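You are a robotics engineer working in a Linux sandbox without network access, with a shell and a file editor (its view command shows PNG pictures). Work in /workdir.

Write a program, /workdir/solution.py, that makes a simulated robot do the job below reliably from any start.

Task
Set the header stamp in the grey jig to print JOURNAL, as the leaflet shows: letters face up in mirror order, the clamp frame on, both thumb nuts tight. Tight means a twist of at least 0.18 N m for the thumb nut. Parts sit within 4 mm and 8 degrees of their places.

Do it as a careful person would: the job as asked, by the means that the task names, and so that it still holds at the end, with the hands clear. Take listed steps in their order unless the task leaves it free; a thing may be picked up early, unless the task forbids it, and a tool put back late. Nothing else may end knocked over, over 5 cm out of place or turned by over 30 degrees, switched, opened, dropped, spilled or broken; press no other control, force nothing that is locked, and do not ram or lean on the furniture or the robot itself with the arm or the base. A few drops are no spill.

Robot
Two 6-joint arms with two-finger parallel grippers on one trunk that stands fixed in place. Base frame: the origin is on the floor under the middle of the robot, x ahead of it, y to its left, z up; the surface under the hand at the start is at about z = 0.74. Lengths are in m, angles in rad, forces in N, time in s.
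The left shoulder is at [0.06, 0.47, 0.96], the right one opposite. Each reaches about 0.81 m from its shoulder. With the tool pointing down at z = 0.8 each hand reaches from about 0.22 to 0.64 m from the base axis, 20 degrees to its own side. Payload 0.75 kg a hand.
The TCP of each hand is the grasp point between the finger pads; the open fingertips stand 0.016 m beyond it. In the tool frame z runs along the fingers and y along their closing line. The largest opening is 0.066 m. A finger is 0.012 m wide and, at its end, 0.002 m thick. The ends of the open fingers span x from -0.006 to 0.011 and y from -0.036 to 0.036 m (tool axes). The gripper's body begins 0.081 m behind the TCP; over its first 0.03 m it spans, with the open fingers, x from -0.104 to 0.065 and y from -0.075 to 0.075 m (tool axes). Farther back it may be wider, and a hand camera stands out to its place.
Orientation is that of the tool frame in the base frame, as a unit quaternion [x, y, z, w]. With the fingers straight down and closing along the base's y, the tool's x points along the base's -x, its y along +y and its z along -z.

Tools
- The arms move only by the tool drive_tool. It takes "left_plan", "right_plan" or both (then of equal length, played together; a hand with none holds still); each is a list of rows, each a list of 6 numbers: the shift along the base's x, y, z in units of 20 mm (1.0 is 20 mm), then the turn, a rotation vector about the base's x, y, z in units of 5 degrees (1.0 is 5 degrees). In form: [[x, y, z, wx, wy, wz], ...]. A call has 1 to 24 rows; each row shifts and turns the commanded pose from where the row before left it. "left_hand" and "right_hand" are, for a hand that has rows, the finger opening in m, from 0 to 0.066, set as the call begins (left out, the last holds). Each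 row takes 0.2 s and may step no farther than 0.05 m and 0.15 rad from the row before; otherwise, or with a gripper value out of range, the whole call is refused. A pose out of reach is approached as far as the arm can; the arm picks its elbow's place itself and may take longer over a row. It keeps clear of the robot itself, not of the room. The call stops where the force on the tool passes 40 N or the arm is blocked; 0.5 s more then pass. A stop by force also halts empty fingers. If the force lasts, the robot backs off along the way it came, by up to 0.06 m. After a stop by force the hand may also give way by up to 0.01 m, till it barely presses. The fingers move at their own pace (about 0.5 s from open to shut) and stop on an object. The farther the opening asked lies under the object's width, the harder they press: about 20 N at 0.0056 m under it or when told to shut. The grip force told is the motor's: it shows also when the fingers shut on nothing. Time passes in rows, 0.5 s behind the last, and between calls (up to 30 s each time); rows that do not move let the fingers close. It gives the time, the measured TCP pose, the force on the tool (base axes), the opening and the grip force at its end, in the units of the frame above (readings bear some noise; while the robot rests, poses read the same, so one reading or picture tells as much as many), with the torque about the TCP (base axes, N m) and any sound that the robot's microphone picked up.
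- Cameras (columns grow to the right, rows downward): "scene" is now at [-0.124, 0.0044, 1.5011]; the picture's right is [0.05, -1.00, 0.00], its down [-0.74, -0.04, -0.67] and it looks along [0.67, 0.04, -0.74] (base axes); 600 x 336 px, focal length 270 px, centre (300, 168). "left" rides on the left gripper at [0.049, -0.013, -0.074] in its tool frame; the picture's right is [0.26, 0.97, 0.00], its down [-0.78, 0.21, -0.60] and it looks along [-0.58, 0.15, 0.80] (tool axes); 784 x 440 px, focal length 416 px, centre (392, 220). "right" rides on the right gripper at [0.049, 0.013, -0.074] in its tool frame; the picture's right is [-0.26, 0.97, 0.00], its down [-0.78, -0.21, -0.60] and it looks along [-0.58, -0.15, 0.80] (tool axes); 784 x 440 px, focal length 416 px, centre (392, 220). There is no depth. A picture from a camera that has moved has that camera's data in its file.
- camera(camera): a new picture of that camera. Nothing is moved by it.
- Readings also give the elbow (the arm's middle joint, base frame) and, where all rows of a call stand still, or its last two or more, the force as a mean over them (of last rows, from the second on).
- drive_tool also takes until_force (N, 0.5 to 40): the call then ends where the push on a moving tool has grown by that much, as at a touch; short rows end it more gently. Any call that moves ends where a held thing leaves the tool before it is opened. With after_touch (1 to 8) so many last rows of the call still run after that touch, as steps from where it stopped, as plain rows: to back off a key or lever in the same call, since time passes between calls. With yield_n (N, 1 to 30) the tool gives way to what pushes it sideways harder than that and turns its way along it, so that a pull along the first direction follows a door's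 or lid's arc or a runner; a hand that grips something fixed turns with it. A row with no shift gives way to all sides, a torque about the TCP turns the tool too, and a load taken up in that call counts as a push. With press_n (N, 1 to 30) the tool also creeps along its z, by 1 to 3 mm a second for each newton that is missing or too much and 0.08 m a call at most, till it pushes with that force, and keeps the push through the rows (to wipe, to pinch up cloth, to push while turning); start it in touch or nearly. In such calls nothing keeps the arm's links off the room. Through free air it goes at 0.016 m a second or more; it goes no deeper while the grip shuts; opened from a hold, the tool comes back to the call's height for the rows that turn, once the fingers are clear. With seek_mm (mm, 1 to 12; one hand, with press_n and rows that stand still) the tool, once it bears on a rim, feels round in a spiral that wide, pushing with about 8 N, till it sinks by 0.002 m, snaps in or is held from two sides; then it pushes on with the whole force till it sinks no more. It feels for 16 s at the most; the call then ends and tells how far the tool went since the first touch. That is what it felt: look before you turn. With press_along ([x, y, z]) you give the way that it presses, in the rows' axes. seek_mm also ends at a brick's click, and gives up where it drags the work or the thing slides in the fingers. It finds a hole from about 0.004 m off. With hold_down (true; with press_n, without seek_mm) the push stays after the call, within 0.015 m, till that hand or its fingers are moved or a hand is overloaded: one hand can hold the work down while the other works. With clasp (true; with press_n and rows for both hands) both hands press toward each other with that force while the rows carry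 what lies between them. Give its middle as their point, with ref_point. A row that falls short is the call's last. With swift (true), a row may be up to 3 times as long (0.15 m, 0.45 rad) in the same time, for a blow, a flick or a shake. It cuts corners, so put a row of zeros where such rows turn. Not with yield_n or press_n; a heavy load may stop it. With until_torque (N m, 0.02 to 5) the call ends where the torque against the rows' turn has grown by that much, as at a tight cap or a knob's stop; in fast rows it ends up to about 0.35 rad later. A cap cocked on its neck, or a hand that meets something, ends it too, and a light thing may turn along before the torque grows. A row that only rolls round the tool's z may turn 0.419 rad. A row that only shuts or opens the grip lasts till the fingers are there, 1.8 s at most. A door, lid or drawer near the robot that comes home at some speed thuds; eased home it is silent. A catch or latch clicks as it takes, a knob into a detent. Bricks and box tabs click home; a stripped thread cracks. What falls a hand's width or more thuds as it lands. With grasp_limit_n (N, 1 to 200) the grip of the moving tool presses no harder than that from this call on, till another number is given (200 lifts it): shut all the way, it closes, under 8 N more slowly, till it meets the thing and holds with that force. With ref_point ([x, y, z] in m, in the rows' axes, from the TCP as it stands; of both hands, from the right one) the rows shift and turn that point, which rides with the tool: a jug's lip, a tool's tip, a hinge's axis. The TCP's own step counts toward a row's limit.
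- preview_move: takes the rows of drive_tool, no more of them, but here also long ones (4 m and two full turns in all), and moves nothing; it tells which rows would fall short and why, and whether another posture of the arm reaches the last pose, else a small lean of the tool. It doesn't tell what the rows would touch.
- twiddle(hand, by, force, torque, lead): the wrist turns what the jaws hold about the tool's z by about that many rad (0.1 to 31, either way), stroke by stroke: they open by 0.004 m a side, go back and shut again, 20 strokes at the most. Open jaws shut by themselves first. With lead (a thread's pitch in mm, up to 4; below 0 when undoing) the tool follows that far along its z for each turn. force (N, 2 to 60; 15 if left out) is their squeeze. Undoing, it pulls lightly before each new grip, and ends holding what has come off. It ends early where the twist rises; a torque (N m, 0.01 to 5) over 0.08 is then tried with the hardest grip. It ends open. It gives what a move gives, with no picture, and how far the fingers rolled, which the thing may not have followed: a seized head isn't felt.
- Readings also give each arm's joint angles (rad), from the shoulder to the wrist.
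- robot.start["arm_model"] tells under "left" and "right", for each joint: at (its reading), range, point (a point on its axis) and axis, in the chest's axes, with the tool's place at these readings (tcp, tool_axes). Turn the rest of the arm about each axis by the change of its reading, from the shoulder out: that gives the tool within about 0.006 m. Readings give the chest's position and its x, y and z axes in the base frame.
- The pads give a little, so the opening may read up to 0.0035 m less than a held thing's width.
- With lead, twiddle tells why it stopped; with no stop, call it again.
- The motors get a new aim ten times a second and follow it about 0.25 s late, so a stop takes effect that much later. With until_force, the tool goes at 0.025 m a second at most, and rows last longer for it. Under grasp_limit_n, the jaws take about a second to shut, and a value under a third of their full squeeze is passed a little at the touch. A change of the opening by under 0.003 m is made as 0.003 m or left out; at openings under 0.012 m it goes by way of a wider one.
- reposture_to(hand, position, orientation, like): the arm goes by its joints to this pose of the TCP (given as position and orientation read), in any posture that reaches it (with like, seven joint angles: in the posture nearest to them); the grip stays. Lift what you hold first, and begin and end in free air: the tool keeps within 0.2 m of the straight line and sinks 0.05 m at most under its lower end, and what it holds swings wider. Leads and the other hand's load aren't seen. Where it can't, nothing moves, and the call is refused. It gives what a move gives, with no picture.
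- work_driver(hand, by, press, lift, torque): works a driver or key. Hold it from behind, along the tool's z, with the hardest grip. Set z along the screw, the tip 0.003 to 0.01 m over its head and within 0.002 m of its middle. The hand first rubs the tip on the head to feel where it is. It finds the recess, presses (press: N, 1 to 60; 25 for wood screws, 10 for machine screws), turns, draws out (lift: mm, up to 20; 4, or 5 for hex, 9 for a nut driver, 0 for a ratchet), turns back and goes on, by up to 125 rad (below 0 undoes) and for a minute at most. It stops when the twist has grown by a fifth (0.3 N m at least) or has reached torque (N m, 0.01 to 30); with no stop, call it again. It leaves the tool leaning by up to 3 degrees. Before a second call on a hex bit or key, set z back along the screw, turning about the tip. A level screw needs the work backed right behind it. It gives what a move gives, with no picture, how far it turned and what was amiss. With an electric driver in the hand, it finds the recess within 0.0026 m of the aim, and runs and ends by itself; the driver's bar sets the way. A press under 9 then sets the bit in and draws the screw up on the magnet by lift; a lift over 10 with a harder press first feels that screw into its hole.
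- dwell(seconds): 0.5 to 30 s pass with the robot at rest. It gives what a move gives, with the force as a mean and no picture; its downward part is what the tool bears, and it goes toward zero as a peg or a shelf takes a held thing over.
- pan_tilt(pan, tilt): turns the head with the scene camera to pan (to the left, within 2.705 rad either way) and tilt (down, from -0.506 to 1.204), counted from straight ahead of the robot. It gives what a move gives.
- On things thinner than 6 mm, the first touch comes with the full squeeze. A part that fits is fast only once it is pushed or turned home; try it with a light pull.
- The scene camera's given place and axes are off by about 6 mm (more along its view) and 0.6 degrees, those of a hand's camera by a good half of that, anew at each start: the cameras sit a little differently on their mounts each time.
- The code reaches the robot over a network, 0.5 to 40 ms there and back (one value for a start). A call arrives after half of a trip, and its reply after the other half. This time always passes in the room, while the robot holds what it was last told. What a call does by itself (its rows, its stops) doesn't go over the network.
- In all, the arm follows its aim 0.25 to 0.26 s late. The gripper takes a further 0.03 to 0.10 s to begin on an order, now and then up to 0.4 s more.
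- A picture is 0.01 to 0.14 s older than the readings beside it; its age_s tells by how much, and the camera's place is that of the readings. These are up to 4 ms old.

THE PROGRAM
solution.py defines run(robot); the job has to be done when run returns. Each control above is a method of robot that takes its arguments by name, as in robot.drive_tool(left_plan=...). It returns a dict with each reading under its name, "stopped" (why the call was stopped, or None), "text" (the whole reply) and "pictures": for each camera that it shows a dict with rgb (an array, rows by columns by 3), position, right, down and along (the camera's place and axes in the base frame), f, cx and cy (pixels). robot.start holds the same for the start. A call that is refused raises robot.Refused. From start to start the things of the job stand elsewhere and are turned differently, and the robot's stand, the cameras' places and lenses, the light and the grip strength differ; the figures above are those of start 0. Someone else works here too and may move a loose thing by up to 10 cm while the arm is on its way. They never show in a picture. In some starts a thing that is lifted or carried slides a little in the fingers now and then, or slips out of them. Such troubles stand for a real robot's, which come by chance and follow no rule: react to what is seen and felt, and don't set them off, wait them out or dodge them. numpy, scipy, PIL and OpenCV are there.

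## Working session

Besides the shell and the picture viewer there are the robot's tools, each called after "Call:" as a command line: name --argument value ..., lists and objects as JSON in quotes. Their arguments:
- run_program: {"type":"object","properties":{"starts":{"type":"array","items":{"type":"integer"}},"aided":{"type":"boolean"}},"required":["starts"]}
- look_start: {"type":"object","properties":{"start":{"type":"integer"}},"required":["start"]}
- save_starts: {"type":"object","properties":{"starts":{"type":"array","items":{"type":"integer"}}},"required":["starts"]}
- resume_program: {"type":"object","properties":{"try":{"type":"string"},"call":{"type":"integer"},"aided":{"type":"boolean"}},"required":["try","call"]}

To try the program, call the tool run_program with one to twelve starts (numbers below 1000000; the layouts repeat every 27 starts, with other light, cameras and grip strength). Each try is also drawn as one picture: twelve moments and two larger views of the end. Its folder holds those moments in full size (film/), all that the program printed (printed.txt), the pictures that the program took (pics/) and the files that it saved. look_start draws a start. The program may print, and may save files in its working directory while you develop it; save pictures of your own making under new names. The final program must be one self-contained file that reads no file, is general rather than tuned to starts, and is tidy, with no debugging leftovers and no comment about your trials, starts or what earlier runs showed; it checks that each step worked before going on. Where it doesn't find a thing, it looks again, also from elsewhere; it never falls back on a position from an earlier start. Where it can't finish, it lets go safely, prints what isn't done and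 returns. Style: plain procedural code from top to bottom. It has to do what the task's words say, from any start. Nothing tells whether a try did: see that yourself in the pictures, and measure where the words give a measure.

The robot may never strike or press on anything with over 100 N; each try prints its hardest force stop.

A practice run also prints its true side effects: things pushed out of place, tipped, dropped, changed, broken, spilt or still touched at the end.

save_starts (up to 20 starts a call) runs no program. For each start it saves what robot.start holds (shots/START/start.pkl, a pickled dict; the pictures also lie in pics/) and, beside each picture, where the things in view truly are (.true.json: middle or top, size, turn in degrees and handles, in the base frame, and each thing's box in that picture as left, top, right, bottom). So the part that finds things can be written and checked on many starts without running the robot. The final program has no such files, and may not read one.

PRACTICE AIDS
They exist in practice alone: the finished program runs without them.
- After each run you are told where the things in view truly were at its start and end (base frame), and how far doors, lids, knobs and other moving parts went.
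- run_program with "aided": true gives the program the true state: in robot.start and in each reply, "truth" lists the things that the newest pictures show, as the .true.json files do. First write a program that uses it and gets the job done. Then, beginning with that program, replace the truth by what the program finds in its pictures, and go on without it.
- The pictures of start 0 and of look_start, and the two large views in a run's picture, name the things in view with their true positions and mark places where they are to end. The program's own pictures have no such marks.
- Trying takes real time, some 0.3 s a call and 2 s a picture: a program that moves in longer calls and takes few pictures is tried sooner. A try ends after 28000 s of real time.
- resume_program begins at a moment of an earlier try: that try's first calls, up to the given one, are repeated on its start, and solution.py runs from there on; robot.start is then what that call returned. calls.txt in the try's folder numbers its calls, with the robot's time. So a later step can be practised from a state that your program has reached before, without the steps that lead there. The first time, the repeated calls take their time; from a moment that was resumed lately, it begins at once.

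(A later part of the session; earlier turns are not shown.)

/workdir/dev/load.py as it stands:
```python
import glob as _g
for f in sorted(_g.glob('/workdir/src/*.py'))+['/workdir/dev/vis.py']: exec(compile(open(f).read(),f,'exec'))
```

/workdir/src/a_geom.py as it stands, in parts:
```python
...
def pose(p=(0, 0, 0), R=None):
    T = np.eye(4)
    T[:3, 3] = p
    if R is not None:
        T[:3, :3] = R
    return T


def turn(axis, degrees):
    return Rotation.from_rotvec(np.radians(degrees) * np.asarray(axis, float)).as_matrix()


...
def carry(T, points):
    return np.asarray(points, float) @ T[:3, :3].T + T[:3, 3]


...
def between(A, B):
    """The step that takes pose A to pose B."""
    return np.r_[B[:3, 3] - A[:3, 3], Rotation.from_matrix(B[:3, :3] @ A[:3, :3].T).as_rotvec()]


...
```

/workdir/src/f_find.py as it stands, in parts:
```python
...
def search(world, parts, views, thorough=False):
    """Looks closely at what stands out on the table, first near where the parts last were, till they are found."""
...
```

```bash
cd /workdir && awk '/^\[1494 /,/END/' runs/021_start9/log.txt | cut -c1-250 | head -90; tail -12 runs/021_start9/log.txt | cut -c1-300
```

```text
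[1494 3517s]   refind N True score 0.53 alike 0.62 n 94 moved -0.6 -0.8 -0.1 0.1 0.1 0.1 | truth-est [7.3 1.5 1.1] yaw 0.1 tilt 0
[1494 3517s]  SEATED N False -144.4 11.3 -30.6 -0.0 0.4 -0.2 in stamp -144.4 25.1 -0.6 -0.0 0.4 -0.2
[1494 3517s] DONE N False
[1494 3517s] PART A real 4682s cpu 1381s
[1494 3517s]  SEATED A False -112.1 -86.7 -30.4 -0.4 -0.0 -180.0 in stamp -112.2 -44.4 -0.4 -0.4 -0.0 -180.0
[1494 3517s]  plan A right cost 7.5 final True w 20.0 tool in part [-0.  -4.6 35. ] z [ 0.    0.42 -0.91] x [-0.  -0.9 -0.4] to 508.0 9.7 770.0 0.0 0.0 0.0 lean 0
[1495 3523s]    ! drive_tool None stops so far: 5, the hardest at 40 N
[1495 3523s]     travel right True [396. -46. 831.] miss -7.3 -10.3 -5.7 -0.2 0.2 0.2 gap 65.9
[1496 3523s]   refind A True score 0.90 alike 0.86 n 108 moved 1.9 0.1 -0.5 -0.1 -0.8 0.3 | truth-est [6.4 2.8 0.4] yaw -0.4 tilt 0
[1496 3523s]  SEATED A False -110.2 -86.6 -30.9 0.9 -0.2 -179.6 in stamp -110.2 -44.3 -0.9 0.9 -0.2 -179.6
[1497 3525s]    ! drive_tool None stops so far: 5, the hardest at 40 N
[1497 3525s]       miss 0.1 0.2 2.5 0.1 -0.0 -0.1 elbow 0.48
[1497 3525s]    line_up True 0.1 0.2 2.5 0.1 -0.0 -0.1 z 3.1
[1498 3526s]    ! drive_tool None stops so far: 5, the hardest at 40 N
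[1498 3526s]    sink 0.8 0.8 2.5 0.3 -0.2 -0.0 in stamp -109.5 -43.5 1.6 1.2 0.2 -179.7
[1499 3527s]    ! drive_tool None stops so far: 5, the hardest at 40 N
[1499 3527s]    fingers 0 -> 18.9 force 24.7
[1499 3527s]  plan right right cost 6.0 final True w 20.0 tool in part [-1.  -5.2 36.6] z [-0.    0.42 -0.91] x [-0.  -0.9 -0.4] to 508.0 9.7 770.0 0.0 0.0 0.0 lean 0
[1500 3533s]    ! drive_tool None stops so far: 5, the hardest at 40 N
[1501 3535s]    ! drive_tool None right hand out of reach, approached as far as the arm can: row 4 (row 4: the arm is stretched; short by 0.005 m and 0.07 rad) | stops so far: 5, the hardest at 40 N
[1501 3535s]     travel right True [507.   5. 862.] miss -16.5 -2.1 6.9 -5.2 7.1 -14.9 gap 18.9
[1502 3535s]   grip True score 0.79 alike 0.00 n 95 moved -0.7 0.4 0.3 -0.3 0.5 -0.2 gap 18.9 | truth-est [21.5 15.9 58.7] yaw 1.0 tilt 3
[1503 3537s]    ! drive_tool None stops so far: 5, the hardest at 40 N
[1503 3537s]       miss -4.7 6.8 60.3 0.8 -1.7 -1.6 elbow 0.19
[1504 3538s]    ! drive_tool None stops so far: 5, the hardest at 40 N
[1504 3538s]    line_up False -3.9 6.8 57.9 0.6 -1.4 -1.6 z 67.0
[1504 3538s]  plan right right cost 5.5 final True w 20.0 tool in part [-0.4 -5.6 36.3] z [ 0.    0.42 -0.91] x [ 0.  -0.9 -0.4] to 508.0 9.7 770.0 0.0 0.0 0.0 lean 0
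[1505 3541s]    ! drive_tool None stops so far: 5, the hardest at 40 N
[1505 3541s]     travel right True [508.   4. 861.] miss -4.9 9.6 39.3 0.6 -1.4 -1.7 gap 18.9
[1506 3541s]   grip True score 0.81 alike 0.00 n 96 moved -0.1 -0.1 0.1 -0.0 0.2 0.5 gap 18.9 | truth-est [ 4.3 -0.4  0. ] yaw 0.2 tilt 1
[1507 3543s]    ! drive_tool stopped in row 5 (right hand): the arm was blocked; the commanded pose is now the measured one stops so far: 6, the hardest at 40 N | stopped in row 5 (right hand): the arm was blocked; the commanded pose is now the measu
[1507 3543s]    line_up False -6.3 -3.2 43.6 -2.4 -0.3 -1.1 z 67.0
[1507 3543s]  plan right right cost 5.2 final True w 20.0 tool in part [-0.5 -5.5 36.2] z [ 0.01  0.43 -0.91] x [-0.  -0.9 -0.4] to 508.0 9.7 770.0 0.0 0.0 0.0 lean 0
[1508 3544s]    ! drive_tool None right hand out of reach, approached as far as the arm can: row 1 (row 1: joint 2, 3 at its end (1 is at the shoulder); short by 0.008 m and 0.017 rad) | stops so far: 6, the hardest at 40 N
[1508 3544s]     travel right True [507.   4. 861.] miss -5.2 2.9 31.7 -1.8 -1.0 -0.8 gap 18.9
[1509 3544s]   grip True score 0.83 alike 0.00 n 96 moved -0.0 -0.1 0.1 -0.0 0.1 0.0 gap 18.9 | truth-est [ 4.8  0.1 -0.1] yaw -0.2 tilt 2
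[1510 3545s]    ! drive_tool None right hand out of reach, approached as far as the arm can: row 1 (row 1: joint 2, 3 at its end (1 is at the shoulder); short by 0.012 m and 0.052 rad) | stops so far: 6, the hardest at 40 N
[1510 3545s]       miss -5.0 -0.2 50.1 -1.7 -1.1 -0.7 elbow 0.17
[1511 3546s]    ! drive_tool None right hand out of reach, approached as far as the arm can: row 1 (row 1: joint 2, 3 at its end (1 is at the shoulder); short by 0.009 m and 0.052 rad) | stops so far: 6, the hardest at 40 N
[1511 3546s]    line_up False -4.2 -1.1 49.4 -1.7 -1.0 -0.9 z 67.0
[1511 3546s]  plan right right cost 5.1 final True w 20.0 tool in part [-0.5 -5.4 36.1] z [ 0.01  0.43 -0.91] x [-0.  -0.9 -0.4] to 508.0 9.7 770.0 0.0 0.0 0.0 lean 0
[1512 3548s]    ! drive_tool None right hand out of reach, approached as far as the arm can: row 1 (row 1: the arm is stretched; short by 0.011 m and 0.0 rad) | stops so far: 6, the hardest at 40 N
[1512 3548s]     travel right True [507.   4. 861.] miss -10.0 5.6 54.1 -1.3 -1.9 -0.7 gap 18.9
[1513 3548s]   grip True score 0.79 alike 0.00 n 95 moved -0.1 -0.1 0.1 -0.0 0.1 0.3 gap 18.9 | truth-est [ 3.4 -1.7 -0.6] yaw -0.6 tilt 2
[1514 3550s]    ! drive_tool None stops so far: 6, the hardest at 40 N
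[1514 3550s]       miss -2.7 3.6 57.1 -1.0 -2.6 -0.5 elbow 0.17
[1515 3551s]    ! drive_tool None stops so far: 6, the hardest at 40 N
[1515 3551s]    line_up False -1.1 3.0 57.2 -1.0 -2.6 -0.5 z 67.0
[1515 3551s]  plan right right cost 5.0 final True w 20.0 tool in part [-0.5 -5.3 36. ] z [ 0.01  0.43 -0.91] x [-0.  -0.9 -0.4] to 508.0 9.7 770.0 0.0 0.0 0.0 lean 0
[1516 3554s]    ! drive_tool None stops so far: 6, the hardest at 40 N
[1516 3554s]     travel right True [507.   4. 861.] miss -2.8 6.9 39.2 -1.0 -2.6 -0.5 gap 18.9
[1517 3554s]   grip True score 0.76 alike 0.00 n 95 moved 0.2 0.2 -0.3 -0.2 -0.2 -0.1 gap 18.9 | truth-est [ 4.8 -0.6 -0.4] yaw -0.4 tilt 3
[1518 3555s]    ! drive_tool None stops so far: 6, the hardest at 40 N
[1518 3555s]       miss -2.8 4.0 57.0 -1.2 -2.8 -0.7 elbow 0.17
[1519 3557s]    ! drive_tool stopped in row 4 (right hand): the arm was blocked; the commanded pose is now the measured one right hand out of reach, approached as far as the arm can: row 3 (row 3: joint 2 at its end (1 is at the shoulder); short by 0
[1519 3557s]    line_up False -2.9 1.5 43.8 -2.1 -1.9 -0.7 z 67.0
[1519 3557s]  plan right right cost 11.6 final False w 20.0 tool in part [-0.5 -5.6 36.3] z [ 0.01  0.43 -0.9 ] x [-0.  -0.9 -0.4] to 365.0 70.0 740.0 0.0 0.0 0.0 lean 0
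[1520 3560s]    ! drive_tool None right hand out of reach, approached as far as the arm can: row 2 (row 2: joint 2, 3 at its end (1 is at the shoulder); short by 0.045 m and 0.017 rad) | stops so far: 7, the hardest at 40 N
[1520 3560s]     travel right True [364.  64. 801.] miss 135.0 -47.9 100.9 -1.1 -3.0 -0.0 gap 18.9
[1521 3560s]   grip True score 0.77 alike 0.00 n 95 moved 0.0 0.0 -0.0 -0.1 -0.0 0.1 gap 18.9 | truth-est [ 3.9 -0.7 -0.3] yaw -0.0 tilt 3
[1522 3561s]    ! drive_tool None right hand out of reach, approached as far as the arm can: row 1 (row 1: joint 2, 3 at its end (1 is at the shoulder); short by 0.037 m and 0.017 rad) | stops so far: 7, the hardest at 40 N
[1522 3561s]       miss 135.0 -47.8 122.8 -1.1 -3.1 -0.2 elbow 0.17
[1523 3562s]    ! drive_tool None right hand out of reach, approached as far as the arm can: row 1 (row 1: joint 2, 3 at its end (1 is at the shoulder); short by 0.045 m and 0.017 rad) | stops so far: 7, the hardest at 40 N
[1523 3562s]    line_up False 136.2 -47.8 123.0 -1.1 -3.0 -0.1 z 5.0
[1524 3563s]    ! drive_tool None right hand out of reach, approached as far as the arm can: row 1 (row 1: the arm is stretched; short by 0.02 m and 0.0 rad) | stops so far: 7, the hardest at 40 N
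[1525 3565s]    ! drive_tool None stops so far: 7, the hardest at 40 N
[1525 3565s]    sink 134.9 -48.2 129.7 -1.3 -2.8 0.1 in stamp -8.1 54.3 127.2 -1.3 -2.8 0.0
[1525 3565s]  plan right right cost 11.6 final False w 20.0 tool in part [-0.5 -5.7 36.3] z [ 0.01  0.43 -0.9 ] x [-0.  -0.9 -0.4] to 365.0 70.0 740.0 0.0 0.0 0.0 lean 0
[1526 3568s]    ! drive_tool None right hand out of reach, approached as far as the arm can: row 1 (row 1: the arm is stretched; short by 0.022 m and 0.0 rad) | stops so far: 7, the hardest at 40 N
[1526 3568s]     travel right True [364.  64. 801.] miss 143.3 -53.1 102.2 -0.8 -3.8 -0.1 gap 18.9
[1527 3568s]   grip True score 0.79 alike 0.00 n 96 moved 0.1 0.1 -0.1 -0.0 -0.1 -0.1 gap 18.9 | truth-est [ 4.3 -0.6  3.3] yaw 0.2 tilt 4
[1528 3571s]    ! drive_tool stopped in row 8 (right hand): the arm was blocked; the commanded pose is now the measured one stops so far: 8, the hardest at 40 N | stopped in row 8 (right hand): the arm was blocked; the commanded pose is now the measu
[1528 3571s]    line_up False 111.9 -31.5 117.9 -1.8 -1.8 1.0 z 5.0
[1529 3572s]    ! drive_tool None right hand out of reach, approached as far as the arm can: row 1 (row 1: joint 2, 3 at its end (1 is at the shoulder); short by 0.038 m and 0.017 rad) | stops so far: 8, the hardest at 40 N
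[1530 3573s]    ! drive_tool None right hand out of reach, approached as far as the arm can: row 1 (row 1: joint 2, 3 at its end (1 is at the shoulder); short by 0.005 m and 0.0 rad) | stops so far: 8, the hardest at 40 N
[1530 3573s]    sink 112.7 -31.7 125.3 -1.9 -2.0 0.9 in stamp -30.2 70.8 122.8 -1.9 -2.0 0.9
[1531 3574s]    ! drive_tool None heard: thud, thud | stops so far: 8, the hardest at 40 N
[1531 3574s]    fingers 35.0 -> 34.8 force 0.0
[1532 3575s]    ! drive_tool None right hand out of reach, approached as far as the arm can: row 1 (row 1: the arm is stretched; short by 0.04 m and 0.017 rad) | stops so far: 8, the hardest at 40 N
[1532 3575s]     travel right True [364.  64. 801.] miss 112.1 -32.5 91.0 -2.5 -1.6 1.0 gap 34.8
[1533 3576s]    ! drive_tool None stops so far: 8, the hardest at 40 N
[1533 3576s]    fingers 66.0 -> 65.9 force 0.1
[1534 3576s]   refind A False score 0.23 alike 0.28 n 131 moved -1.6 7.7 4.7 -0.0 -0.3 -1.9 | truth-est [  40.5  -41.5 -106. ] yaw 20.1 tilt 90
[1535 3580s]    ! drive_tool None right hand out of reach, approached as far as the arm can: row 1 (row 1: the arm is stretched; short by 0.032 m and 0.035 rad) | stops so far: 8, the hardest at 40 N
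[1535 3580s]     travel right True [ 300. -400.  980.] miss 176.7 430.3 -68.9 16.4 -20.7 90.0 gap 65.9
[1536 3581s]    ! pan_tilt None stops so far: 8, the hardest at 40 N
[1538 3583s]    ! drive_tool None right hand out of reach, approached as far as the arm can: row 1 (row 1: the arm is stretched; short by 0.026 m and 0.087 rad) | stops so far: 8, the hardest at 40 N
[1538 3583s]     travel right True [ 546. -287.  903.] miss -68.5 318.7 6.1 21.5 -36.0 107.6 gap 65.9
[1540 3584s]    ! drive_tool None right hand out of reach, approached as far as the arm can: row 1 (row 1: the arm is stretched; short by 0.02 m and 0.105 rad) | stops so far: 8, the hardest at 40 N
[1540 3584s]     travel right True [ 479. -402.  903.] miss -0.4 433.0 1.3 35.4 -2.8 2.3 gap 65.9
[1640 3862s]    ! drive_tool None right hand out of reach, approached as far as the arm can: row 1 (row 1: the arm is stretched; short by 0.023 m and 0.087 rad) | stops so far: 8, the hardest at 40 N
[1640 3862s]     travel right True [ 528. -369.  903.] miss -110.7 486.5 93.9 48.1 -24.9 57.5 gap 65.9
[1642 3865s]    ! drive_tool None right hand out of reach, approached as far as the arm can: row 1 (row 1: the arm is stretched; short by 0.031 m and 0.087 rad) | stops so far: 8, the hardest at 40 N
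[1642 3865s]     travel right True [541. -18. 857.] miss -126.1 135.2 150.8 -9.2 -50.5 106.4 gap 65.9
[1644 3869s]    ! drive_tool None right hand out of reach, approached as far as the arm can: row 1 (row 1: the arm is stretched; short by 0.02 m and 0.087 rad) | stops so far: 8, the hardest at 40 N
[1644 3869s]     travel right True [ 515. -446.  903.] miss -102.1 564.0 92.6 50.9 -10.9 30.9 gap 65.9
[1646 3872s]    ! drive_tool None right hand out of reach, approached as far as the arm can: row 1 (row 1: the arm is stretched; short by 0.032 m and 0.07 rad) | stops so far: 8, the hardest at 40 N
[1646 3872s]     travel right True [ 405. -402.  903.] miss 6.8 524.1 104.0 45.3 -35.5 77.2 gap 65.9
[1647 3872s] DONE R False
[1648 3875s]    ! drive_tool None right hand out of reach, approached as far as the arm can: row 1 (row 1: the arm is stretched; short by 0.032 m and 0.087 rad) | stops so far: 8, the hardest at 40 N
[1648 3875s]     travel right True [ 300. -400.  980.] miss 111.2 521.0 33.6 21.3 -47.4 114.4 gap 65.9
[1648 3875s] END real 5265s cpu 1644s
```

```bash
cd /workdir && awk '/^\[722 /,/^\[784 /' runs/021_start9/log.txt | grep -v "None stops so far" | cut -c1-200 | head -70; cat dev/p1.py; grep -o "elbow [0-9.]*" runs/015_start9/log.txt runs/015_start22/log.txt | sort | uniq -c | head -30
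```

```text
[722 2112s]    fingers 0 -> 18.9 force 25.0
[722 2112s]  plan right right cost 3.2 final True w 20.0 tool in part [ 1.1 -4.3 36.8] z [ 0.    0.34 -0.94] x [-0.   0.9  0.3] to 507.5 -19.2 770.0 0.0 0.0 -0.0 lean 0
[725 2124s]     travel right True [509. -23. 862.] miss -0.8 -2.2 -1.6 -0.3 0.2 -0.1 gap 18.9
[726 2124s]   stamp right True score 0.80 alike 0.00 n 187 seen-model 0.1 -0.0 0.4 0.2 0.5 -0.0 rest 0.1 -0.0 0.4 0.2 0.5 -0.0
[726 2124s]   grip True score 0.67 alike 0.00 n 97 moved 0.5 -0.2 1.3 -0.4 0.5 -0.3 gap 18.9 | truth-est [ 7.8  2.5 -2.1] yaw 0.4 tilt 2
[727 2126s]       miss -0.4 -1.1 -0.6 -0.2 0.1 0.0 elbow 0.44
[727 2126s]    line_up True -0.4 -1.3 -0.6 -0.2 0.1 0.0 z 67.0
[728 2128s]       miss 0.4 2.5 6.6 0.5 -0.3 -0.2 elbow 0.46
[729 2129s]       miss -0.8 2.8 6.0 0.5 -0.0 0.1 elbow 0.46
[730 2131s]       miss -0.4 2.7 6.0 0.5 -0.2 0.2 elbow 0.46
[731 2133s]       miss -0.7 2.2 5.2 0.7 -0.2 0.4 elbow 0.47
[732 2135s]       miss 1.0 0.5 4.9 0.4 -0.2 -0.0 elbow 0.47
[733 2136s]       miss 1.4 0.9 4.8 0.4 -0.2 -0.0 elbow 0.46
[733 2136s]    line_up False 1.5 1.2 4.9 0.4 -0.2 -0.0 z 41.0
[733 2136s]  plan right right cost 3.0 final True w 20.0 tool in part [ 0.3 -4.3 35.5] z [ 0.01  0.35 -0.94] x [-0.   0.9  0.3] to 507.5 -19.1 770.0 0.0 0.0 -0.0 lean 0
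[734 2139s]     travel right True [508. -23. 861.] miss 0.2 -7.7 -20.0 -1.8 0.7 -0.1 gap 18.9
[735 2139s]   stamp right True score 0.79 alike 0.00 n 170 seen-model 0.1 0.2 0.7 0.1 0.4 -0.0 rest 0.0 0.2 0.7 0.1 0.4 -0.0
[735 2139s]   grip True score 0.72 alike 0.00 n 64 moved 0.1 -0.9 -0.3 -2.0 0.5 0.0 gap 18.9 | truth-est [ 7.4  2.8 -0. ] yaw 0.1 tilt 6
[736 2142s]       miss 0.9 1.1 -1.2 -0.3 0.3 0.1 elbow 0.48
[736 2142s]    line_up True 0.7 1.0 -1.2 -0.3 0.3 0.1 z 67.0
[737 2143s]       miss -1.4 2.7 4.8 0.6 0.1 -0.2 elbow 0.55
[738 2145s]       miss -1.6 3.2 4.4 0.6 -0.4 0.1 elbow 0.56
[739 2147s]       miss 1.1 0.1 4.5 -0.0 -0.1 0.1 elbow 0.54
[740 2148s]       miss 1.9 1.4 4.3 0.3 -0.3 0.0 elbow 0.53
[741 2150s]       miss 1.2 1.4 4.0 0.5 -0.4 -0.1 elbow 0.55
[742 2152s]       miss -0.6 0.5 3.8 0.3 -0.1 0.0 elbow 0.56
[742 2152s]    line_up False -0.5 0.7 3.8 0.3 -0.1 0.0 z 41.0
[742 2152s]  plan right right cost 3.1 final True w 20.0 tool in part [-0.  -4.7 35.7] z [ 0.02  0.38 -0.92] x [-0.   0.9  0.4] to 507.5 -19.1 770.0 0.0 0.0 -0.0 lean 0
[743 2155s]     travel right True [507. -24. 861.] miss -0.9 -7.6 -17.6 -1.6 0.6 0.1 gap 18.9
[744 2155s]   stamp right True score 0.80 alike 0.00 n 181 seen-model -0.2 0.1 0.8 0.1 0.4 0.1 rest -0.2 0.1 0.7 0.1 0.3 0.1
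[744 2155s]   grip True score 0.74 alike 0.00 n 71 moved 0.0 -0.9 0.1 -2.0 0.2 -0.3 gap 18.9 | truth-est [7.6 2.6 0.1] yaw 0.2 tilt 7
[745 2157s]       miss 0.7 -1.4 -1.1 -0.1 0.3 -0.0 elbow 0.57
[745 2157s]    line_up True 0.5 -1.4 -1.1 -0.1 0.3 -0.0 z 67.0
[746 2159s]       miss 0.8 2.2 4.4 0.6 -0.1 -0.2 elbow 0.60
[747 2161s]       miss -1.2 3.5 4.2 0.3 0.0 0.1 elbow 0.59
[748 2162s]       miss -1.2 3.9 3.6 0.6 -0.1 0.1 elbow 0.60
[749 2164s]       miss -0.7 2.8 3.4 0.5 -0.4 -0.1 elbow 0.61
[750 2166s]       miss -1.3 0.0 3.3 -0.0 -0.1 0.0 elbow 0.62
[751 2168s]       miss 1.5 -0.6 3.0 0.2 -0.3 -0.0 elbow 0.60
[751 2168s]    line_up False 1.7 -0.5 3.0 0.2 -0.3 -0.0 z 41.0
[751 2168s]  plan right right cost 3.3 final True w 20.0 tool in part [-0.2 -5.  35.5] z [ 0.02  0.41 -0.91] x [-0.   0.9  0.4] to 507.5 -19.1 770.0 0.0 0.0 -0.0 lean 0
[752 2170s]     travel right True [507. -24. 860.] miss 2.1 -9.0 -16.2 -1.5 0.7 -0.2 gap 18.9
[753 2170s]   stamp right True score 0.81 alike 0.00 n 196 seen-model -0.3 0.1 0.6 0.2 0.5 -0.0 rest -0.3 0.1 0.6 0.2 0.5 -0.0
[753 2170s]   grip True score 0.79 alike 0.00 n 72 moved -0.0 -0.7 -0.2 -2.0 -0.1 -0.3 gap 18.9 | truth-est [7.7 1.7 1.2] yaw 0.5 tilt 9
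[754 2173s]       miss 0.5 -1.0 -1.5 -0.3 -0.1 0.1 elbow 0.62
[754 2173s]    line_up True 0.5 -1.2 -1.5 -0.3 -0.1 0.1 z 67.0
[755 2174s]       miss 0.4 1.5 3.0 0.4 -0.2 -0.1 elbow 0.64
[756 2176s]       miss -2.3 2.0 3.0 0.2 0.1 0.1 elbow 0.65
[757 2178s]       miss 0.3 1.2 3.1 0.4 -0.1 -0.0 elbow 0.64
[758 2180s]       miss -0.3 1.5 3.2 0.1 0.1 -0.0 elbow 0.64
[759 2181s]       miss -0.2 3.3 2.8 0.4 -0.3 -0.2 elbow 0.64
[760 2183s]       miss -1.1 1.4 2.6 0.4 -0.1 0.1 elbow 0.65
[760 2183s]    line_up False -1.0 1.6 2.7 0.4 -0.1 0.1 z 41.0
[760 2183s]  plan right right cost 3.8 final True w 20.0 tool in part [ 0.  -5.6 35.6] z [ 0.01  0.44 -0.9 ] x [-0.   0.9  0.4] to 507.5 -19.1 770.0 0.0 0.0 -0.0 lean 0
[761 2186s]     travel right True [508. -25. 861.] miss -0.3 -8.6 -17.0 -1.5 1.1 0.1 gap 18.9
[762 2186s]   stamp right True score 0.79 alike 0.00 n 205 seen-model -0.4 -0.1 0.6 0.2 0.4 -0.0 rest -0.4 -0.1 0.6 0.2 0.4 -0.0
[762 2186s]   grip True score 0.78 alike 0.00 n 70 moved 0.0 -0.9 0.2 -2.0 0.0 0.2 gap 18.9 | truth-est [8.1 1.6 1.5] yaw 0.7 tilt 9
[763 2188s]       miss 2.0 1.1 4.6 0.4 -0.8 -0.0 elbow 0.67
[764 2190s]       miss 0.4 -0.4 -0.5 -0.4 0.1 -0.1 elbow 0.66
[764 2190s]    line_up True 0.4 -0.6 -0.5 -0.4 0.1 -0.1 z 67.0
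[765 2192s]       miss -0.2 1.1 3.2 0.5 -0.2 0.1 elbow 0.70
[766 2193s]       miss -0.0 1.5 3.3 0.2 -0.3 -0.1 elbow 0.69
[767 2195s]       miss -1.5 2.5 3.0 0.3 -0.0 -0.0 elbow 0.69
[768 2197s]       miss -0.6 1.2 3.0 0.3 -0.0 -0.1 elbow 0.69
[769 2199s]       miss 0.9 1.5 3.0 0.3 -0.0 -0.2 elbow 0.68
[770 2201s]       miss 0.7 2.0 3.0 0.3 -0.2 -0.2 elbow 0.68
[770 2201s]    line_up False 0.8 2.2 3.1 0.3 -0.2 -0.2 z 41.0
[770 2201s]  plan right right cost 11.7 final False w 20.0 tool in part [-0.  -5.8 35.3] z [ 0.01  0.47 -0.88] x [-0.   0.9  0.5] to 365.0 70.0 740.0 0.0 0.0 0.0 lean 0
[771 2206s]     travel right True [365.  64. 800.] miss 2.0 -5.3 -9.9 -1.1 0.3 0.0 gap 18.9
[772 2206s]   grip True score 0.81 alike 0.00 n 62 moved -0.0 -0.8 0.6 -1.6 -0.1 0.2 gap 18.9 | truth-est [8.1 1.  0.9] yaw -0.2 tilt 7
exec(open('dev/load.py').read())
lay=pickle.load(open('dev/lay.pkl','rb'))
def mkworld(s):
    w=Bag(parts=new_parts(),rests=[],bare=(GROUND[...,0]>228))
    w.arms=[Bag(name=n,shoulder=np.array([60,470*sd,960.0]),errors=np.zeros(15),load=None) for n,sd in SHOULDER_SIDE.items()]
    P=lambda t,z:pose((t['centre'][0]*1000,t['centre'][1]*1000,z),turn(Z,t['yaw']+90))
    w.stamp=Bag(pose=pose((515,20,740)));nuts=['first nut','second nut'];ls=[]
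    w.parts["first nut"].side, w.parts["second nut"].side = SIDES
    for t in lay[s]:
        if 'stamp block' in t['name']: w.stamp.pose=P(t,740)
        if 'clamp frame' in t['name']: w.parts['frame'].pose=P(t,754);w.rests=[(REST,P(t,754))]
        if 'thumb nut' in t['name'] and nuts: w.parts[nuts.pop(0)].pose=P(t,740)
        if 'tray' in t['name']:
            T=P(t,740);w.bare&=~(np.abs(carry(inv(T),GROUND)[...,:2])<(75,60)).all(-1)
            for n,(x,y) in (dict(J=(-33,-25),A=(-33,25),N=(33,-25),L=(33,25)) if 'teal' in t['name'] else dict(O=(-33,25),R=(-33,-25),U=(33,25))).items(): w.parts[n].pose=T@pose((x,y,4))
    return w
if __name__=='__main__':
  for s in map(int,sys.argv[1:]):
    w=mkworld(s);out=[];t0=time.time()
    for n,p in w.parts.items():
        p.goal=goal_of(w,p)
        if p.pose is not None:
          txt=n[0]+':'
          for leg in range(3):
            pl=plan_pick(w,p)
            if not np.isfinite(pl.cost): txt+='FAIL';break
            T=p.pose@inv(pl.grip);txt+=f"{pl.arm.name[0]}{pl.cost:.0f}/{np.degrees(np.arccos(-T[2,2])):.0f}"+(f"@{inv(pl.grip)[1,3]+PAD*inv(pl.grip)[1,2]:.0f}" if n=='frame' else '')
            if pl.final: break
            p.pose=pl.place;txt+='>'
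          out.append(txt)
        p.pose=p.goal if p.shape is not NUT else moved(p.goal,-12*Z)
    print(s,' '.join(out),f'{time.time()-t0:.0f}s',flush=True)
```

```bash
cd /workdir && awk '/^\[373 /,/^\[384 /' runs/021_start9/log.txt | cut -c1-150; awk '/^\[436 /,/^\[448 /' runs/021_start9/log.txt | cut -c1-150; grep "^\[1507\|^\[524 " runs/021_start9/log.txt | head; sed -n 1,5p runs/021_start9/calls.txt; sed -n 290,296p runs/021_start9/calls.txt | cut -c1-400; grep -c . runs/021_start9/calls.txt
```

```text
[373 1361s]   grip True score 0.89 alike 0.00 n 30 moved 0.1 0.9 -0.1 0.4 1.5 0.6 gap 15.1 | truth-est [6.8 1.5 0.5] yaw -2.2 tilt 101
[374 1362s]    ! drive_tool None left hand out of reach, approached as far as the arm can: row 4 (row 4: the arm would meet the robot's body; short by
[374 1362s]       miss 1.8 -2.1 8.3 -0.4 -0.1 0.0 elbow 1.13
[375 1364s]    ! drive_tool None left hand out of reach, approached as far as the arm can: row 4 (row 4: the arm would meet the robot's body; short by
[375 1364s]    line_up False 1.5 -1.7 9.4 -0.0 -0.1 0.1 z 20.1
[376 1365s]    ! drive_tool None left hand out of reach, approached as far as the arm can: row 3 (row 3: the arm would meet the robot's body; short by
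[376 1365s]    sink 0.9 -0.6 15.8 0.2 -0.1 0.1 in stamp -229.2 64.4 28.4 -26.1 97.3 22.2
[376 1365s]  plan left left cost 47.6 final False w 15.9 tool in part [-6.6  0.2  3.1] z [ 0.63 -0.02  0.78] x [ 0.8 -0.  -0.6] to 277.1 32.6 755.1 -2
[377 1371s]     travel left True [281.  35. 786.] miss 2.0 0.3 17.5 0.1 0.2 0.4 gap 15.1
[378 1371s]   stamp left True score 0.62 alike 0.00 n 160 seen-model 0.3 -0.4 -0.4 0.0 0.1 -0.0 rest 0.3 -0.3 -0.3 0.0 0.1 -0.0
[378 1371s]   grip True score 0.93 alike 0.00 n 30 moved 0.1 0.1 -0.1 -0.1 0.2 0.2 gap 15.1 | truth-est [6.9 1.8 0.2] yaw -0.8 tilt 99
[379 1373s]    ! drive_tool None left hand out of reach, approached as far as the arm can: row 3 (row 3: the arm would meet the robot's body; short by
[379 1373s]       miss 1.5 0.3 8.7 0.1 0.1 0.0 elbow 1.14
[380 1374s]    ! drive_tool None left hand out of reach, approached as far as the arm can: row 4 (row 4: the arm would meet the robot's body; short by
[380 1374s]    line_up False 1.9 -3.3 9.7 -0.3 -0.2 0.1 z 20.1
[381 1376s]    ! drive_tool None left hand out of reach, approached as far as the arm can: row 3 (row 3: the arm would meet the robot's body; short by
[381 1376s]    sink 0.5 -3.8 17.2 -0.3 -0.1 -0.2 in stamp -229.6 61.3 29.8 -26.3 97.4 21.5
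[381 1376s]  plan left left cost 47.6 final False w 15.9 tool in part [-6.7  0.1  2.9] z [ 0.63 -0.02  0.78] x [ 0.8  0.  -0.6] to 277.1 32.6 755.1 -2
[382 1382s]     travel left True [281.  35. 786.] miss 0.8 -5.7 20.3 -0.5 -0.3 -0.2 gap 15.1
[383 1382s]   stamp left True score 0.58 alike 0.00 n 164 seen-model 0.2 0.2 -0.4 -0.0 0.1 -0.0 rest 0.2 0.2 -0.3 -0.0 0.1 -0.0
[383 1382s]   grip False score 0.90 alike 0.00 n 25 moved 0.1 0.0 -0.1 0.0 0.0 0.0 gap 15.1 | truth-est [6.9 1.1 0.5] yaw -0.2 tilt 99
[384 1384s]    ! drive_tool None left hand out of reach, approached as far as the arm can: row 4 (row 4: the arm would meet the robot's body; short by
[436 1506s]    fingers 0 -> 18.9 force 24.8
[436 1506s]  plan left left cost 8.7 final False w 20.0 tool in part [-0.7 11.1 31.3] z [-0.   -0.76 -0.65] x [ 0.  -0.6  0.8] to 331.6 10.0 741.8 10.
[437 1514s]    ! drive_tool None left hand out of reach, approached as far as the arm can: row 20 (row 20: the arm would meet the robot's body; short 
[437 1514s]     travel left True [328.   9. 800.] miss 5.8 0.0 14.1 -0.7 0.0 0.8 gap 18.9
[438 1514s]   grip True score 0.88 alike 0.00 n 37 moved -0.7 -0.1 -0.3 0.7 -0.3 -0.5 gap 18.9 | truth-est [ 7.7  1.4 -0.7] yaw -0.3 tilt 13
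[439 1516s]    ! drive_tool None left hand out of reach, approached as far as the arm can: row 1 (row 1: the arm would meet the robot's body; short by
[439 1516s]       miss 4.7 -0.6 33.6 -0.0 -0.3 0.3 elbow 1.28
[440 1516s]    ! drive_tool None left hand out of reach, approached as far as the arm can: row 2 (row 2: the arm would meet the robot's body; short by
[440 1516s]    line_up False 5.4 -7.6 32.7 -1.7 -0.4 0.3 z 6.8
[441 1519s]    ! drive_tool None left hand out of reach, approached as far as the arm can: row 9 (row 9: the arm would meet the robot's body; short by
[441 1519s]    sink 7.4 -9.6 41.9 -2.4 -0.9 0.6 in stamp -168.2 32.9 41.2 7.6 11.5 90.0
[441 1519s]  plan left left cost 8.7 final False w 20.0 tool in part [-0.2 10.3 31.8] z [-0.01 -0.76 -0.65] x [ 0.  -0.7  0.8] to 331.6 10.0 741.8 10.
[442 1525s]     travel left True [329.  10. 800.] miss 6.6 -11.0 43.8 -2.7 -0.8 0.4 gap 18.9
[443 1525s]   grip True score 0.83 alike 0.00 n 38 moved 0.0 -0.0 -0.4 0.7 0.0 -0.1 gap 18.9 | truth-est [ 7.8  1.9 -0.4] yaw -0.1 tilt 13
[444 1526s]    ! drive_tool None left hand out of reach, approached as far as the arm can: row 2 (row 2: the arm would meet the robot's body; short by
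[444 1526s]       miss 6.6 -8.3 35.7 -2.1 -0.8 0.5 elbow 1.28
[445 1527s]    ! drive_tool None left hand out of reach, approached as far as the arm can: row 2 (row 2: the arm would meet the robot's body; short by
[445 1527s]    line_up False 10.1 -8.5 33.9 -2.6 -0.6 0.8 z 6.8
[446 1530s]    ! drive_tool None left hand out of reach, approached as far as the arm can: row 10 (row 10: the arm would meet the robot's body; short 
[446 1530s]    sink 10.4 -6.8 40.4 -2.3 -0.7 0.9 in stamp -165.2 35.7 39.7 7.7 11.5 90.2
[446 1530s]  plan left left cost 8.7 final False w 20.0 tool in part [ 0.2 10.4 32.2] z [-0.02 -0.76 -0.65] x [ 0.  -0.7  0.8] to 331.6 10.0 741.8 10.
[447 1537s]     travel left True [329.  10. 801.] miss 11.7 -4.2 39.7 -2.5 -0.8 1.0 gap 18.9
[448 1537s]   grip True score 0.87 alike 0.00 n 37 moved -0.0 -0.2 -1.3 0.1 0.1 0.1 gap 18.9 | truth-est [7.7 2.  1.6] yaw 0.3 tilt 13
[524 1704s]    ! drive_tool stopped in row 4 (right hand): the force on the tool passed its limit at 40 N (the readings are from after the stop); the commanded pose is now the measured one stops so far: 1, the hardest at 40 N | stopped in row 4 (right hand): the force on the tool passed its limit at 40 N (the readings are from after the stop); the commanded pose is now the measured one
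[524 1704s]    line_up False 5.8 7.6 49.4 2.2 -3.0 0.0 z 41.0
[524 1704s]  plan right right cost 11.2 final False w 20.0 tool in part [-0.   2.  36.2] z [-0.01  0.23 -0.97] x [-0.   1.   0.2] to 305.0 -65.0 740.0 -0.0 -0.0 -150.0 lean 0
[1507 3543s]    ! drive_tool stopped in row 5 (right hand): the arm was blocked; the commanded pose is now the measured one stops so far: 6, the hardest at 40 N | stopped in row 5 (right hand): the arm was blocked; the commanded pose is now the measured one
[1507 3543s]    line_up False -6.3 -3.2 43.6 -2.4 -0.3 -1.1 z 67.0
[1507 3543s]  plan right right cost 5.2 final True w 20.0 tool in part [-0.5 -5.5 36.2] z [ 0.01  0.43 -0.91] x [-0.  -0.9 -0.4] to 508.0 9.7 770.0 0.0 0.0 0.0 lean 0
1 3.2 s drive_tool
2 6.5 s drive_tool
3 7.7 s pan_tilt
4 7.7 s camera
5 12.6 s drive_tool
290 754.1 s drive_tool
291 755.1 s pan_tilt
292 755.1 s camera
293 758.9 s drive_tool
294 759.0 s camera
295 769.3 s drive_tool
296 769.3 s camera
1648
```

```bash
cd /workdir && cp solution.py /tmp/sol_x6.py && cat src/a_geom.py > solution.py && cat >> solution.py <<'EOF'

def run(robot):
    import pickle
    s = robot.start; out = []
    now = pose(1000 * np.array(s["left_position"]), Rotation.from_quat(s["left_orientation"]).as_matrix())
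    for y in (0, 150):
        for z in (765, 810):
            for az, lean in [(0, 0), (0, 25), (0, 50), (50, 50), (-50, 50), (-90, 50), (-45, 30)]:
                for roll in (0, 90, 180, -90):
                    R = turn(Z, az) @ turn(Y, -lean) @ turn(Z, roll - az) @ turn(Y, 180)
                    T = pose((440, y, z), R); st = between(now, T)
                    rows = [np.r_[st[:3] / 20, np.degrees(st[3:]) / 5].tolist()] + [[-0.5, 0, 0, 0, 0, 0]] * 23
                    try: t = robot.preview_move(left_plan=rows)["text"]
                    except Exception as e: t = repr(e)
                    out.append((T, (y, z, az, lean, roll), t))
    for o in out[:12]: print(o[1], o[2][:400])
    pickle.dump(out, open("prev.pkl", "wb"))
EOF
```

```text
(no output)
```

Call:
run_program --starts '[0]' --aided true

```text
start 0: the program ran to its end; ended at 5 s after 112 calls; force stops 0; side effects: none; picture: runs/022_start0/film.png
truly, at the start (base frame, m): letter block middle [0.38, 0.144, 0.76], turned -86.0 degrees; letter block middle [0.395, -0.24, 0.76], turned -95.0 degrees; letter block middle [0.461, -0.245, 0.76], turned -95.0 degrees; letter block middle [0.391, -0.29, 0.76], turned -95.0 degrees; letter block middle [0.446, 0.148, 0.76], turned -86.0 degrees; letter block middle [0.377, 0.194, 0.76], turned -86.0 degrees; letter block middle [0.443, 0.198, 0.76], turned -86.0 degrees; clamp frame middle [0.584, -0.006, 0.758], turned -90.0 degrees; thumb nut middle [0.606, 0.24, 0.746], turned 144.0 degrees; thumb nut middle [0.385, -0.163, 0.746], turned -84.0 degrees; teal type tray middle [0.412, 0.171, 0.745], turned -86.0 degrees; header stamp block middle [0.465, -0.03, 0.772], turned -90.0 degrees; blue type tray middle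 [0.426, -0.267, 0.745], turned -95.0 degrees; frame rest middle [0.584, -0.006, 0.747], turned -90.0 degrees
truly, at the end (base frame, m): letter block middle [0.38, 0.144, 0.76], turned -86.0 degrees; letter block middle [0.395, -0.24, 0.76], turned -95.0 degrees; letter block middle [0.461, -0.245, 0.76], turned -95.0 degrees; letter block middle [0.391, -0.29, 0.76], turned -95.0 degrees; letter block middle [0.446, 0.148, 0.76], turned -86.0 degrees; letter block middle [0.377, 0.194, 0.76], turned -86.0 degrees; letter block middle [0.443, 0.198, 0.76], turned -86.0 degrees; clamp frame middle [0.584, -0.006, 0.758], turned -90.0 degrees; thumb nut middle [0.606, 0.24, 0.746], turned 144.0 degrees; thumb nut middle [0.385, -0.163, 0.746], turned -84.0 degrees; teal type tray middle [0.412, 0.171, 0.745], turned -86.0 degrees; header stamp block middle [0.465, -0.03, 0.772], turned -90.0 degrees; blue type tray middle [0.426, -0.267, 0.745], turned -95.0 degrees; frame rest middle [0.584, -0.006, 0.747], turned -90.0 degrees
ow 1, 22, 23, 24 (row 1: joint 2 at its end (1 is at the shoulder); short by 0.008 m and 0.035 rad; no clear posture reaches the last pose from here)
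(0, 765, 0, 0, 180) left hand would fall short: row 1 (row 1: joint 2 at its end (1 is at the shoulder); short by 0.01 m and 0.07 rad; another posture of the arm reaches the last pose)
(0, 765, 0, 0, -90) left hand would fall short: row 1, 22, 23, 24 (row 1: joint 2 at its end (1 is at the shoulder); short by 0.007 m and 0.017 rad; no clear posture reaches the last pose from here)
(0, 765, 0, 25, 0) left hand would fall short: row 19, 20, 21, 22, 23, 24 (row 19: the arm would meet the robot's body; short by 0.012 m and 0.0 rad; no clear posture reaches the last pose from here; it does with the tool turned by [0.0, 0.524, 0.0] rad about the base axes)
(0, 765, 0, 25, 90) left hand would fall short: row 12, 13, 14, 15, 16, 17, 18, 19, 20, 21, 22, 23, 24 (row 12: joint 6 at its end (1 is at the shoulder); short by 0.012 m and 0.017 rad; no clear posture reaches the last pose from here)
(0, 765, 0, 25, 180) left hand would fall short: row 13, 14, 15, 16, 17, 18, 19, 20, 21, 22, 23, 24 (row 13: the arm would meet the robot's body; short by 0.011 m and 0.0 rad; no clear posture reaches the last pose from here; it does with the tool turned by [-0.332, 0.367, -0.14] rad about the base axes)
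(0, 765, 0, 25, -90) left hand would fall short: row 17, 18, 19, 20, 21, 22, 23, 24 (row 17: the arm would meet the robot's body; short by 0.008 m and 0.0 rad; no clear posture reaches the last pose from here)
(0, 765, 0, 50, 0) left hand would fall short: row 14, 15, 16, 17, 18, 19, 20, 21, 22, 23, 24 (row 14: the arm would meet the robot's body; short by 0.008 m and 0.0 rad; no clear posture reaches the last pose from here)
(0, 765, 0, 50, 90) left hand would fall short: row 1, 2, 3, 4, 5, 6, 7, 8, 9, 10, 11, 12, 13, 14, 15, 16, 17, 18, 19, 20, 21, 22, 23, 24 (row 1: joint 6 at its end (1 is at the shoulder); short by 0.076 m and 0.349 rad; no clear posture reaches the last pose from here)
(0, 765, 0, 50, 180) left hand would fall short: row 12, 13, 14, 15, 16, 17, 18, 19, 20, 21, 22, 23, 24 (row 12: the arm would meet the robot's body; short by 0.01 m and 0.0 rad; no clear posture reaches the last pose from here)
(0, 765, 0, 50, -90) left hand would fall short: row 15, 16, 17, 18, 19, 20, 21, 22, 23, 24 (row 15: the arm would meet the robot's body; short by 0.012 m and 0.0 rad; no clear posture reaches the last pose from here)
```

```bash
cd /workdir && python3 - <<'EOF'
exec(open('dev/load.py').read())
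import re
D=pickle.load(open('runs/022_start0/prev.pkl','rb'));rows=[]
for T,k,t in D:
    m=re.search(r"row (\d+): the arm would meet the robot's body; short by ([\d.]+)",t)
    if m and int(m[1])>1:
        x=440-10*(int(m[1])-1)+1000*float(m[2]);U=T.copy();U[0,3]=x;rows.append((U,k))
        P=carry(U,[[0,0,-200],[49,-13,-74],[-104,0,-90],[0,0,-100]])
        print(k,f'tcp x {x:.0f}','wrist',P[0,[0,2]].round(),'cam',P[1,[0,2]].round(),'rear',P[2,[0,2]].round(),'mid',P[3,[0,2]].round())
pickle.dump(rows,open('/tmp/rows.pkl','wb'))
print(sum('short' not in t for _,_,t in D),len(D))
EOF
```

```text
(0, 765, 0, 25, 0) tcp x 272 wrist [187. 946.] cam [196. 811.] rear [328. 891.] mid [230. 856.]
(0, 765, 0, 25, 180) tcp x 331 wrist [246. 946.] cam [344. 853.] rear [199. 803.] mid [289. 856.]
(0, 765, 0, 25, -90) tcp x 288 wrist [203. 946.] cam [245. 827.] rear [250. 847.] mid [246. 856.]
(0, 765, 0, 50, 0) tcp x 318 wrist [165. 894.] cam [230. 775.] rear [316. 903.] mid [241. 829.]
(0, 765, 0, 50, 180) tcp x 340 wrist [187. 894.] cam [315. 850.] rear [204. 743.] mid [263. 829.]
(0, 765, 0, 50, -90) tcp x 312 wrist [159. 894.] cam [247. 803.] rear [243. 823.] mid [235. 829.]
(0, 765, -50, 50, 0) tcp x 276 wrist [178. 894.] cam [196. 796.] rear [320. 874.] mid [227. 829.]
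(0, 765, -50, 50, 180) tcp x 335 wrist [237. 894.] cam [343. 829.] rear [202. 772.] mid [286. 829.]
(0, 765, -50, 50, -90) tcp x 294 wrist [196. 894.] cam [255. 777.] rear [231. 884.] mid [245. 829.]
(0, 765, -90, 50, 0) tcp x 245 wrist [245. 894.] cam [196. 823.] rear [349. 823.] mid [245. 829.]
(0, 765, -90, 50, 90) tcp x 255 wrist [255. 894.] cam [268. 850.] rear [255. 743.] mid [255. 829.]
(0, 765, -90, 50, 180) tcp x 289 wrist [289. 894.] cam [338. 803.] rear [185. 823.] mid [289. 829.]
(0, 765, -90, 50, -90) tcp x 253 wrist [253. 894.] cam [240. 775.] rear [253. 903.] mid [253. 829.]
(0, 765, -45, 30, 0) tcp x 268 wrist [197. 938.] cam [195. 816.] rear [333. 880.] mid [233. 852.]
(0, 765, -45, 30, 180) tcp x 325 wrist [254. 938.] cam [345. 842.] rear [196. 806.] mid [290. 852.]
(0, 765, -45, 30, -90) tcp x 282 wrist [211. 938.] cam [247. 807.] rear [243. 880.] mid [247. 852.]
(0, 810, 0, 0, -90) tcp x 228 wrist [ 228. 1010.] cam [215. 884.] rear [228. 900.] mid [228. 910.]
(0, 810, 0, 25, -90) tcp x 252 wrist [167. 991.] cam [209. 872.] rear [214. 892.] mid [210. 901.]
(0, 810, 0, 50, 0) tcp x 284 wrist [131. 939.] cam [196. 820.] rear [282. 948.] mid [207. 874.]
(0, 810, 0, 50, 180) tcp x 342 wrist [189. 939.] cam [317. 895.] rear [206. 788.] mid [265. 874.]
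(0, 810, 0, 50, -90) tcp x 302 wrist [149. 939.] cam [237. 848.] rear [233. 868.] mid [225. 874.]
(0, 810, -50, 50, 180) tcp x 331 wrist [233. 939.] cam [339. 874.] rear [198. 817.] mid [282. 874.]
(0, 810, -90, 50, 90) tcp x 238 wrist [238. 939.] cam [251. 895.] rear [238. 788.] mid [238. 874.]
(0, 810, -90, 50, -90) tcp x 237 wrist [237. 939.] cam [224. 820.] rear [237. 948.] mid [237. 874.]
(0, 810, -45, 30, 0) tcp x 219 wrist [148. 983.] cam [146. 861.] rear [284. 925.] mid [184. 897.]
(0, 810, -45, 30, 180) tcp x 217 wrist [146. 983.] cam [237. 887.] rear [ 88. 851.] mid [182. 897.]
(0, 810, -45, 30, -90) tcp x 252 wrist [181. 983.] cam [217. 852.] rear [213. 925.] mid [217. 897.]
(150, 765, 0, 0, 90) tcp x 240 wrist [240. 965.] cam [253. 839.] rear [240. 855.] mid [240. 865.]
(150, 765, 0, 0, -90) tcp x 239 wrist [239. 965.] cam [226. 839.] rear [239. 855.] mid [239. 865.]
(150, 765, 0, 25, 0) tcp x 272 wrist [187. 946.] cam [196. 811.] rear [328. 891.] mid [230. 856.]
(150, 765, 0, 25, 180) tcp x 331 wrist [246. 946.] cam [344. 853.] rear [199. 803.] mid [289. 856.]
(150, 765, 0, 25, -90) tcp x 288 wrist [203. 946.] cam [245. 827.] rear [250. 847.] mid [246. 856.]
(150, 765, 0, 50, 0) tcp x 319 wrist [166. 894.] cam [231. 775.] rear [317. 903.] mid [242. 829.]
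(150, 765, 0, 50, 180) tcp x 340 wrist [187. 894.] cam [315. 850.] rear [204. 743.] mid [263. 829.]
(150, 765, 0, 50, -90) tcp x 312 wrist [159. 894.] cam [247. 803.] rear [243. 823.] mid [235. 829.]
(150, 765, 50, 50, 0) tcp x 275 wrist [177. 894.] cam [199. 781.] rear [319. 874.] mid [226. 829.]
(150, 765, 50, 50, 180) tcp x 335 wrist [237. 894.] cam [338. 844.] rear [202. 772.] mid [286. 829.]
(150, 765, 50, 50, -90) tcp x 292 wrist [194. 894.] cam [236. 835.] rear [266. 762.] mid [243. 829.]
(150, 765, -90, 50, 0) tcp x 244 wrist [244. 894.] cam [195. 823.] rear [348. 823.] mid [244. 829.]
(150, 765, -90, 50, 90) tcp x 255 wrist [255. 894.] cam [268. 850.] rear [255. 743.] mid [255. 829.]
(150, 765, -90, 50, 180) tcp x 289 wrist [289. 894.] cam [338. 803.] rear [185. 823.] mid [289. 829.]
(150, 765, -90, 50, -90) tcp x 253 wrist [253. 894.] cam [240. 775.] rear [253. 903.] mid [253. 829.]
(150, 765, -45, 30, 0) tcp x 270 wrist [199. 938.] cam [197. 816.] rear [335. 880.] mid [235. 852.]
(150, 765, -45, 30, 180) tcp x 325 wrist [254. 938.] cam [345. 842.] rear [196. 806.] mid [290. 852.]
(150, 765, -45, 30, -90) tcp x 282 wrist [211. 938.] cam [247. 807.] rear [243. 880.] mid [247. 852.]
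(150, 810, 0, 0, 90) tcp x 228 wrist [ 228. 1010.] cam [241. 884.] rear [228. 900.] mid [228. 910.]
(150, 810, 0, 0, -90) tcp x 228 wrist [ 228. 1010.] cam [215. 884.] rear [228. 900.] mid [228. 910.]
(150, 810, 0, 25, -90) tcp x 252 wrist [167. 991.] cam [209. 872.] rear [214. 892.] mid [210. 901.]
(150, 810, 0, 50, 0) tcp x 284 wrist [131. 939.] cam [196. 820.] rear [282. 948.] mid [207. 874.]
(150, 810, 0, 50, 180) tcp x 342 wrist [189. 939.] cam [317. 895.] rear [206. 788.] mid [265. 874.]
(150, 810, 0, 50, -90) tcp x 302 wrist [149. 939.] cam [237. 848.] rear [233. 868.] mid [225. 874.]
(150, 810, 50, 50, 0) tcp x 273 wrist [175. 939.] cam [197. 826.] rear [317. 919.] mid [224. 874.]
(150, 810, 50, 50, 180) tcp x 332 wrist [234. 939.] cam [335. 889.] rear [199. 817.] mid [283. 874.]
(150, 810, 50, 50, -90) tcp x 287 wrist [189. 939.] cam [231. 880.] rear [261. 807.] mid [238. 874.]
(150, 810, -90, 50, 90) tcp x 238 wrist [238. 939.] cam [251. 895.] rear [238. 788.] mid [238. 874.]
(150, 810, -90, 50, -90) tcp x 237 wrist [237. 939.] cam [224. 820.] rear [237. 948.] mid [237. 874.]
(150, 810, -45, 30, 0) tcp x 220 wrist [149. 983.] cam [147. 861.] rear [285. 925.] mid [185. 897.]
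(150, 810, -45, 30, 180) tcp x 217 wrist [146. 983.] cam [237. 887.] rear [ 88. 851.] mid [182. 897.]
(150, 810, -45, 30, -90) tcp x 252 wrist [181. 983.] cam [217. 852.] rear [213. 925.] mid [217. 897.]
14 112
```

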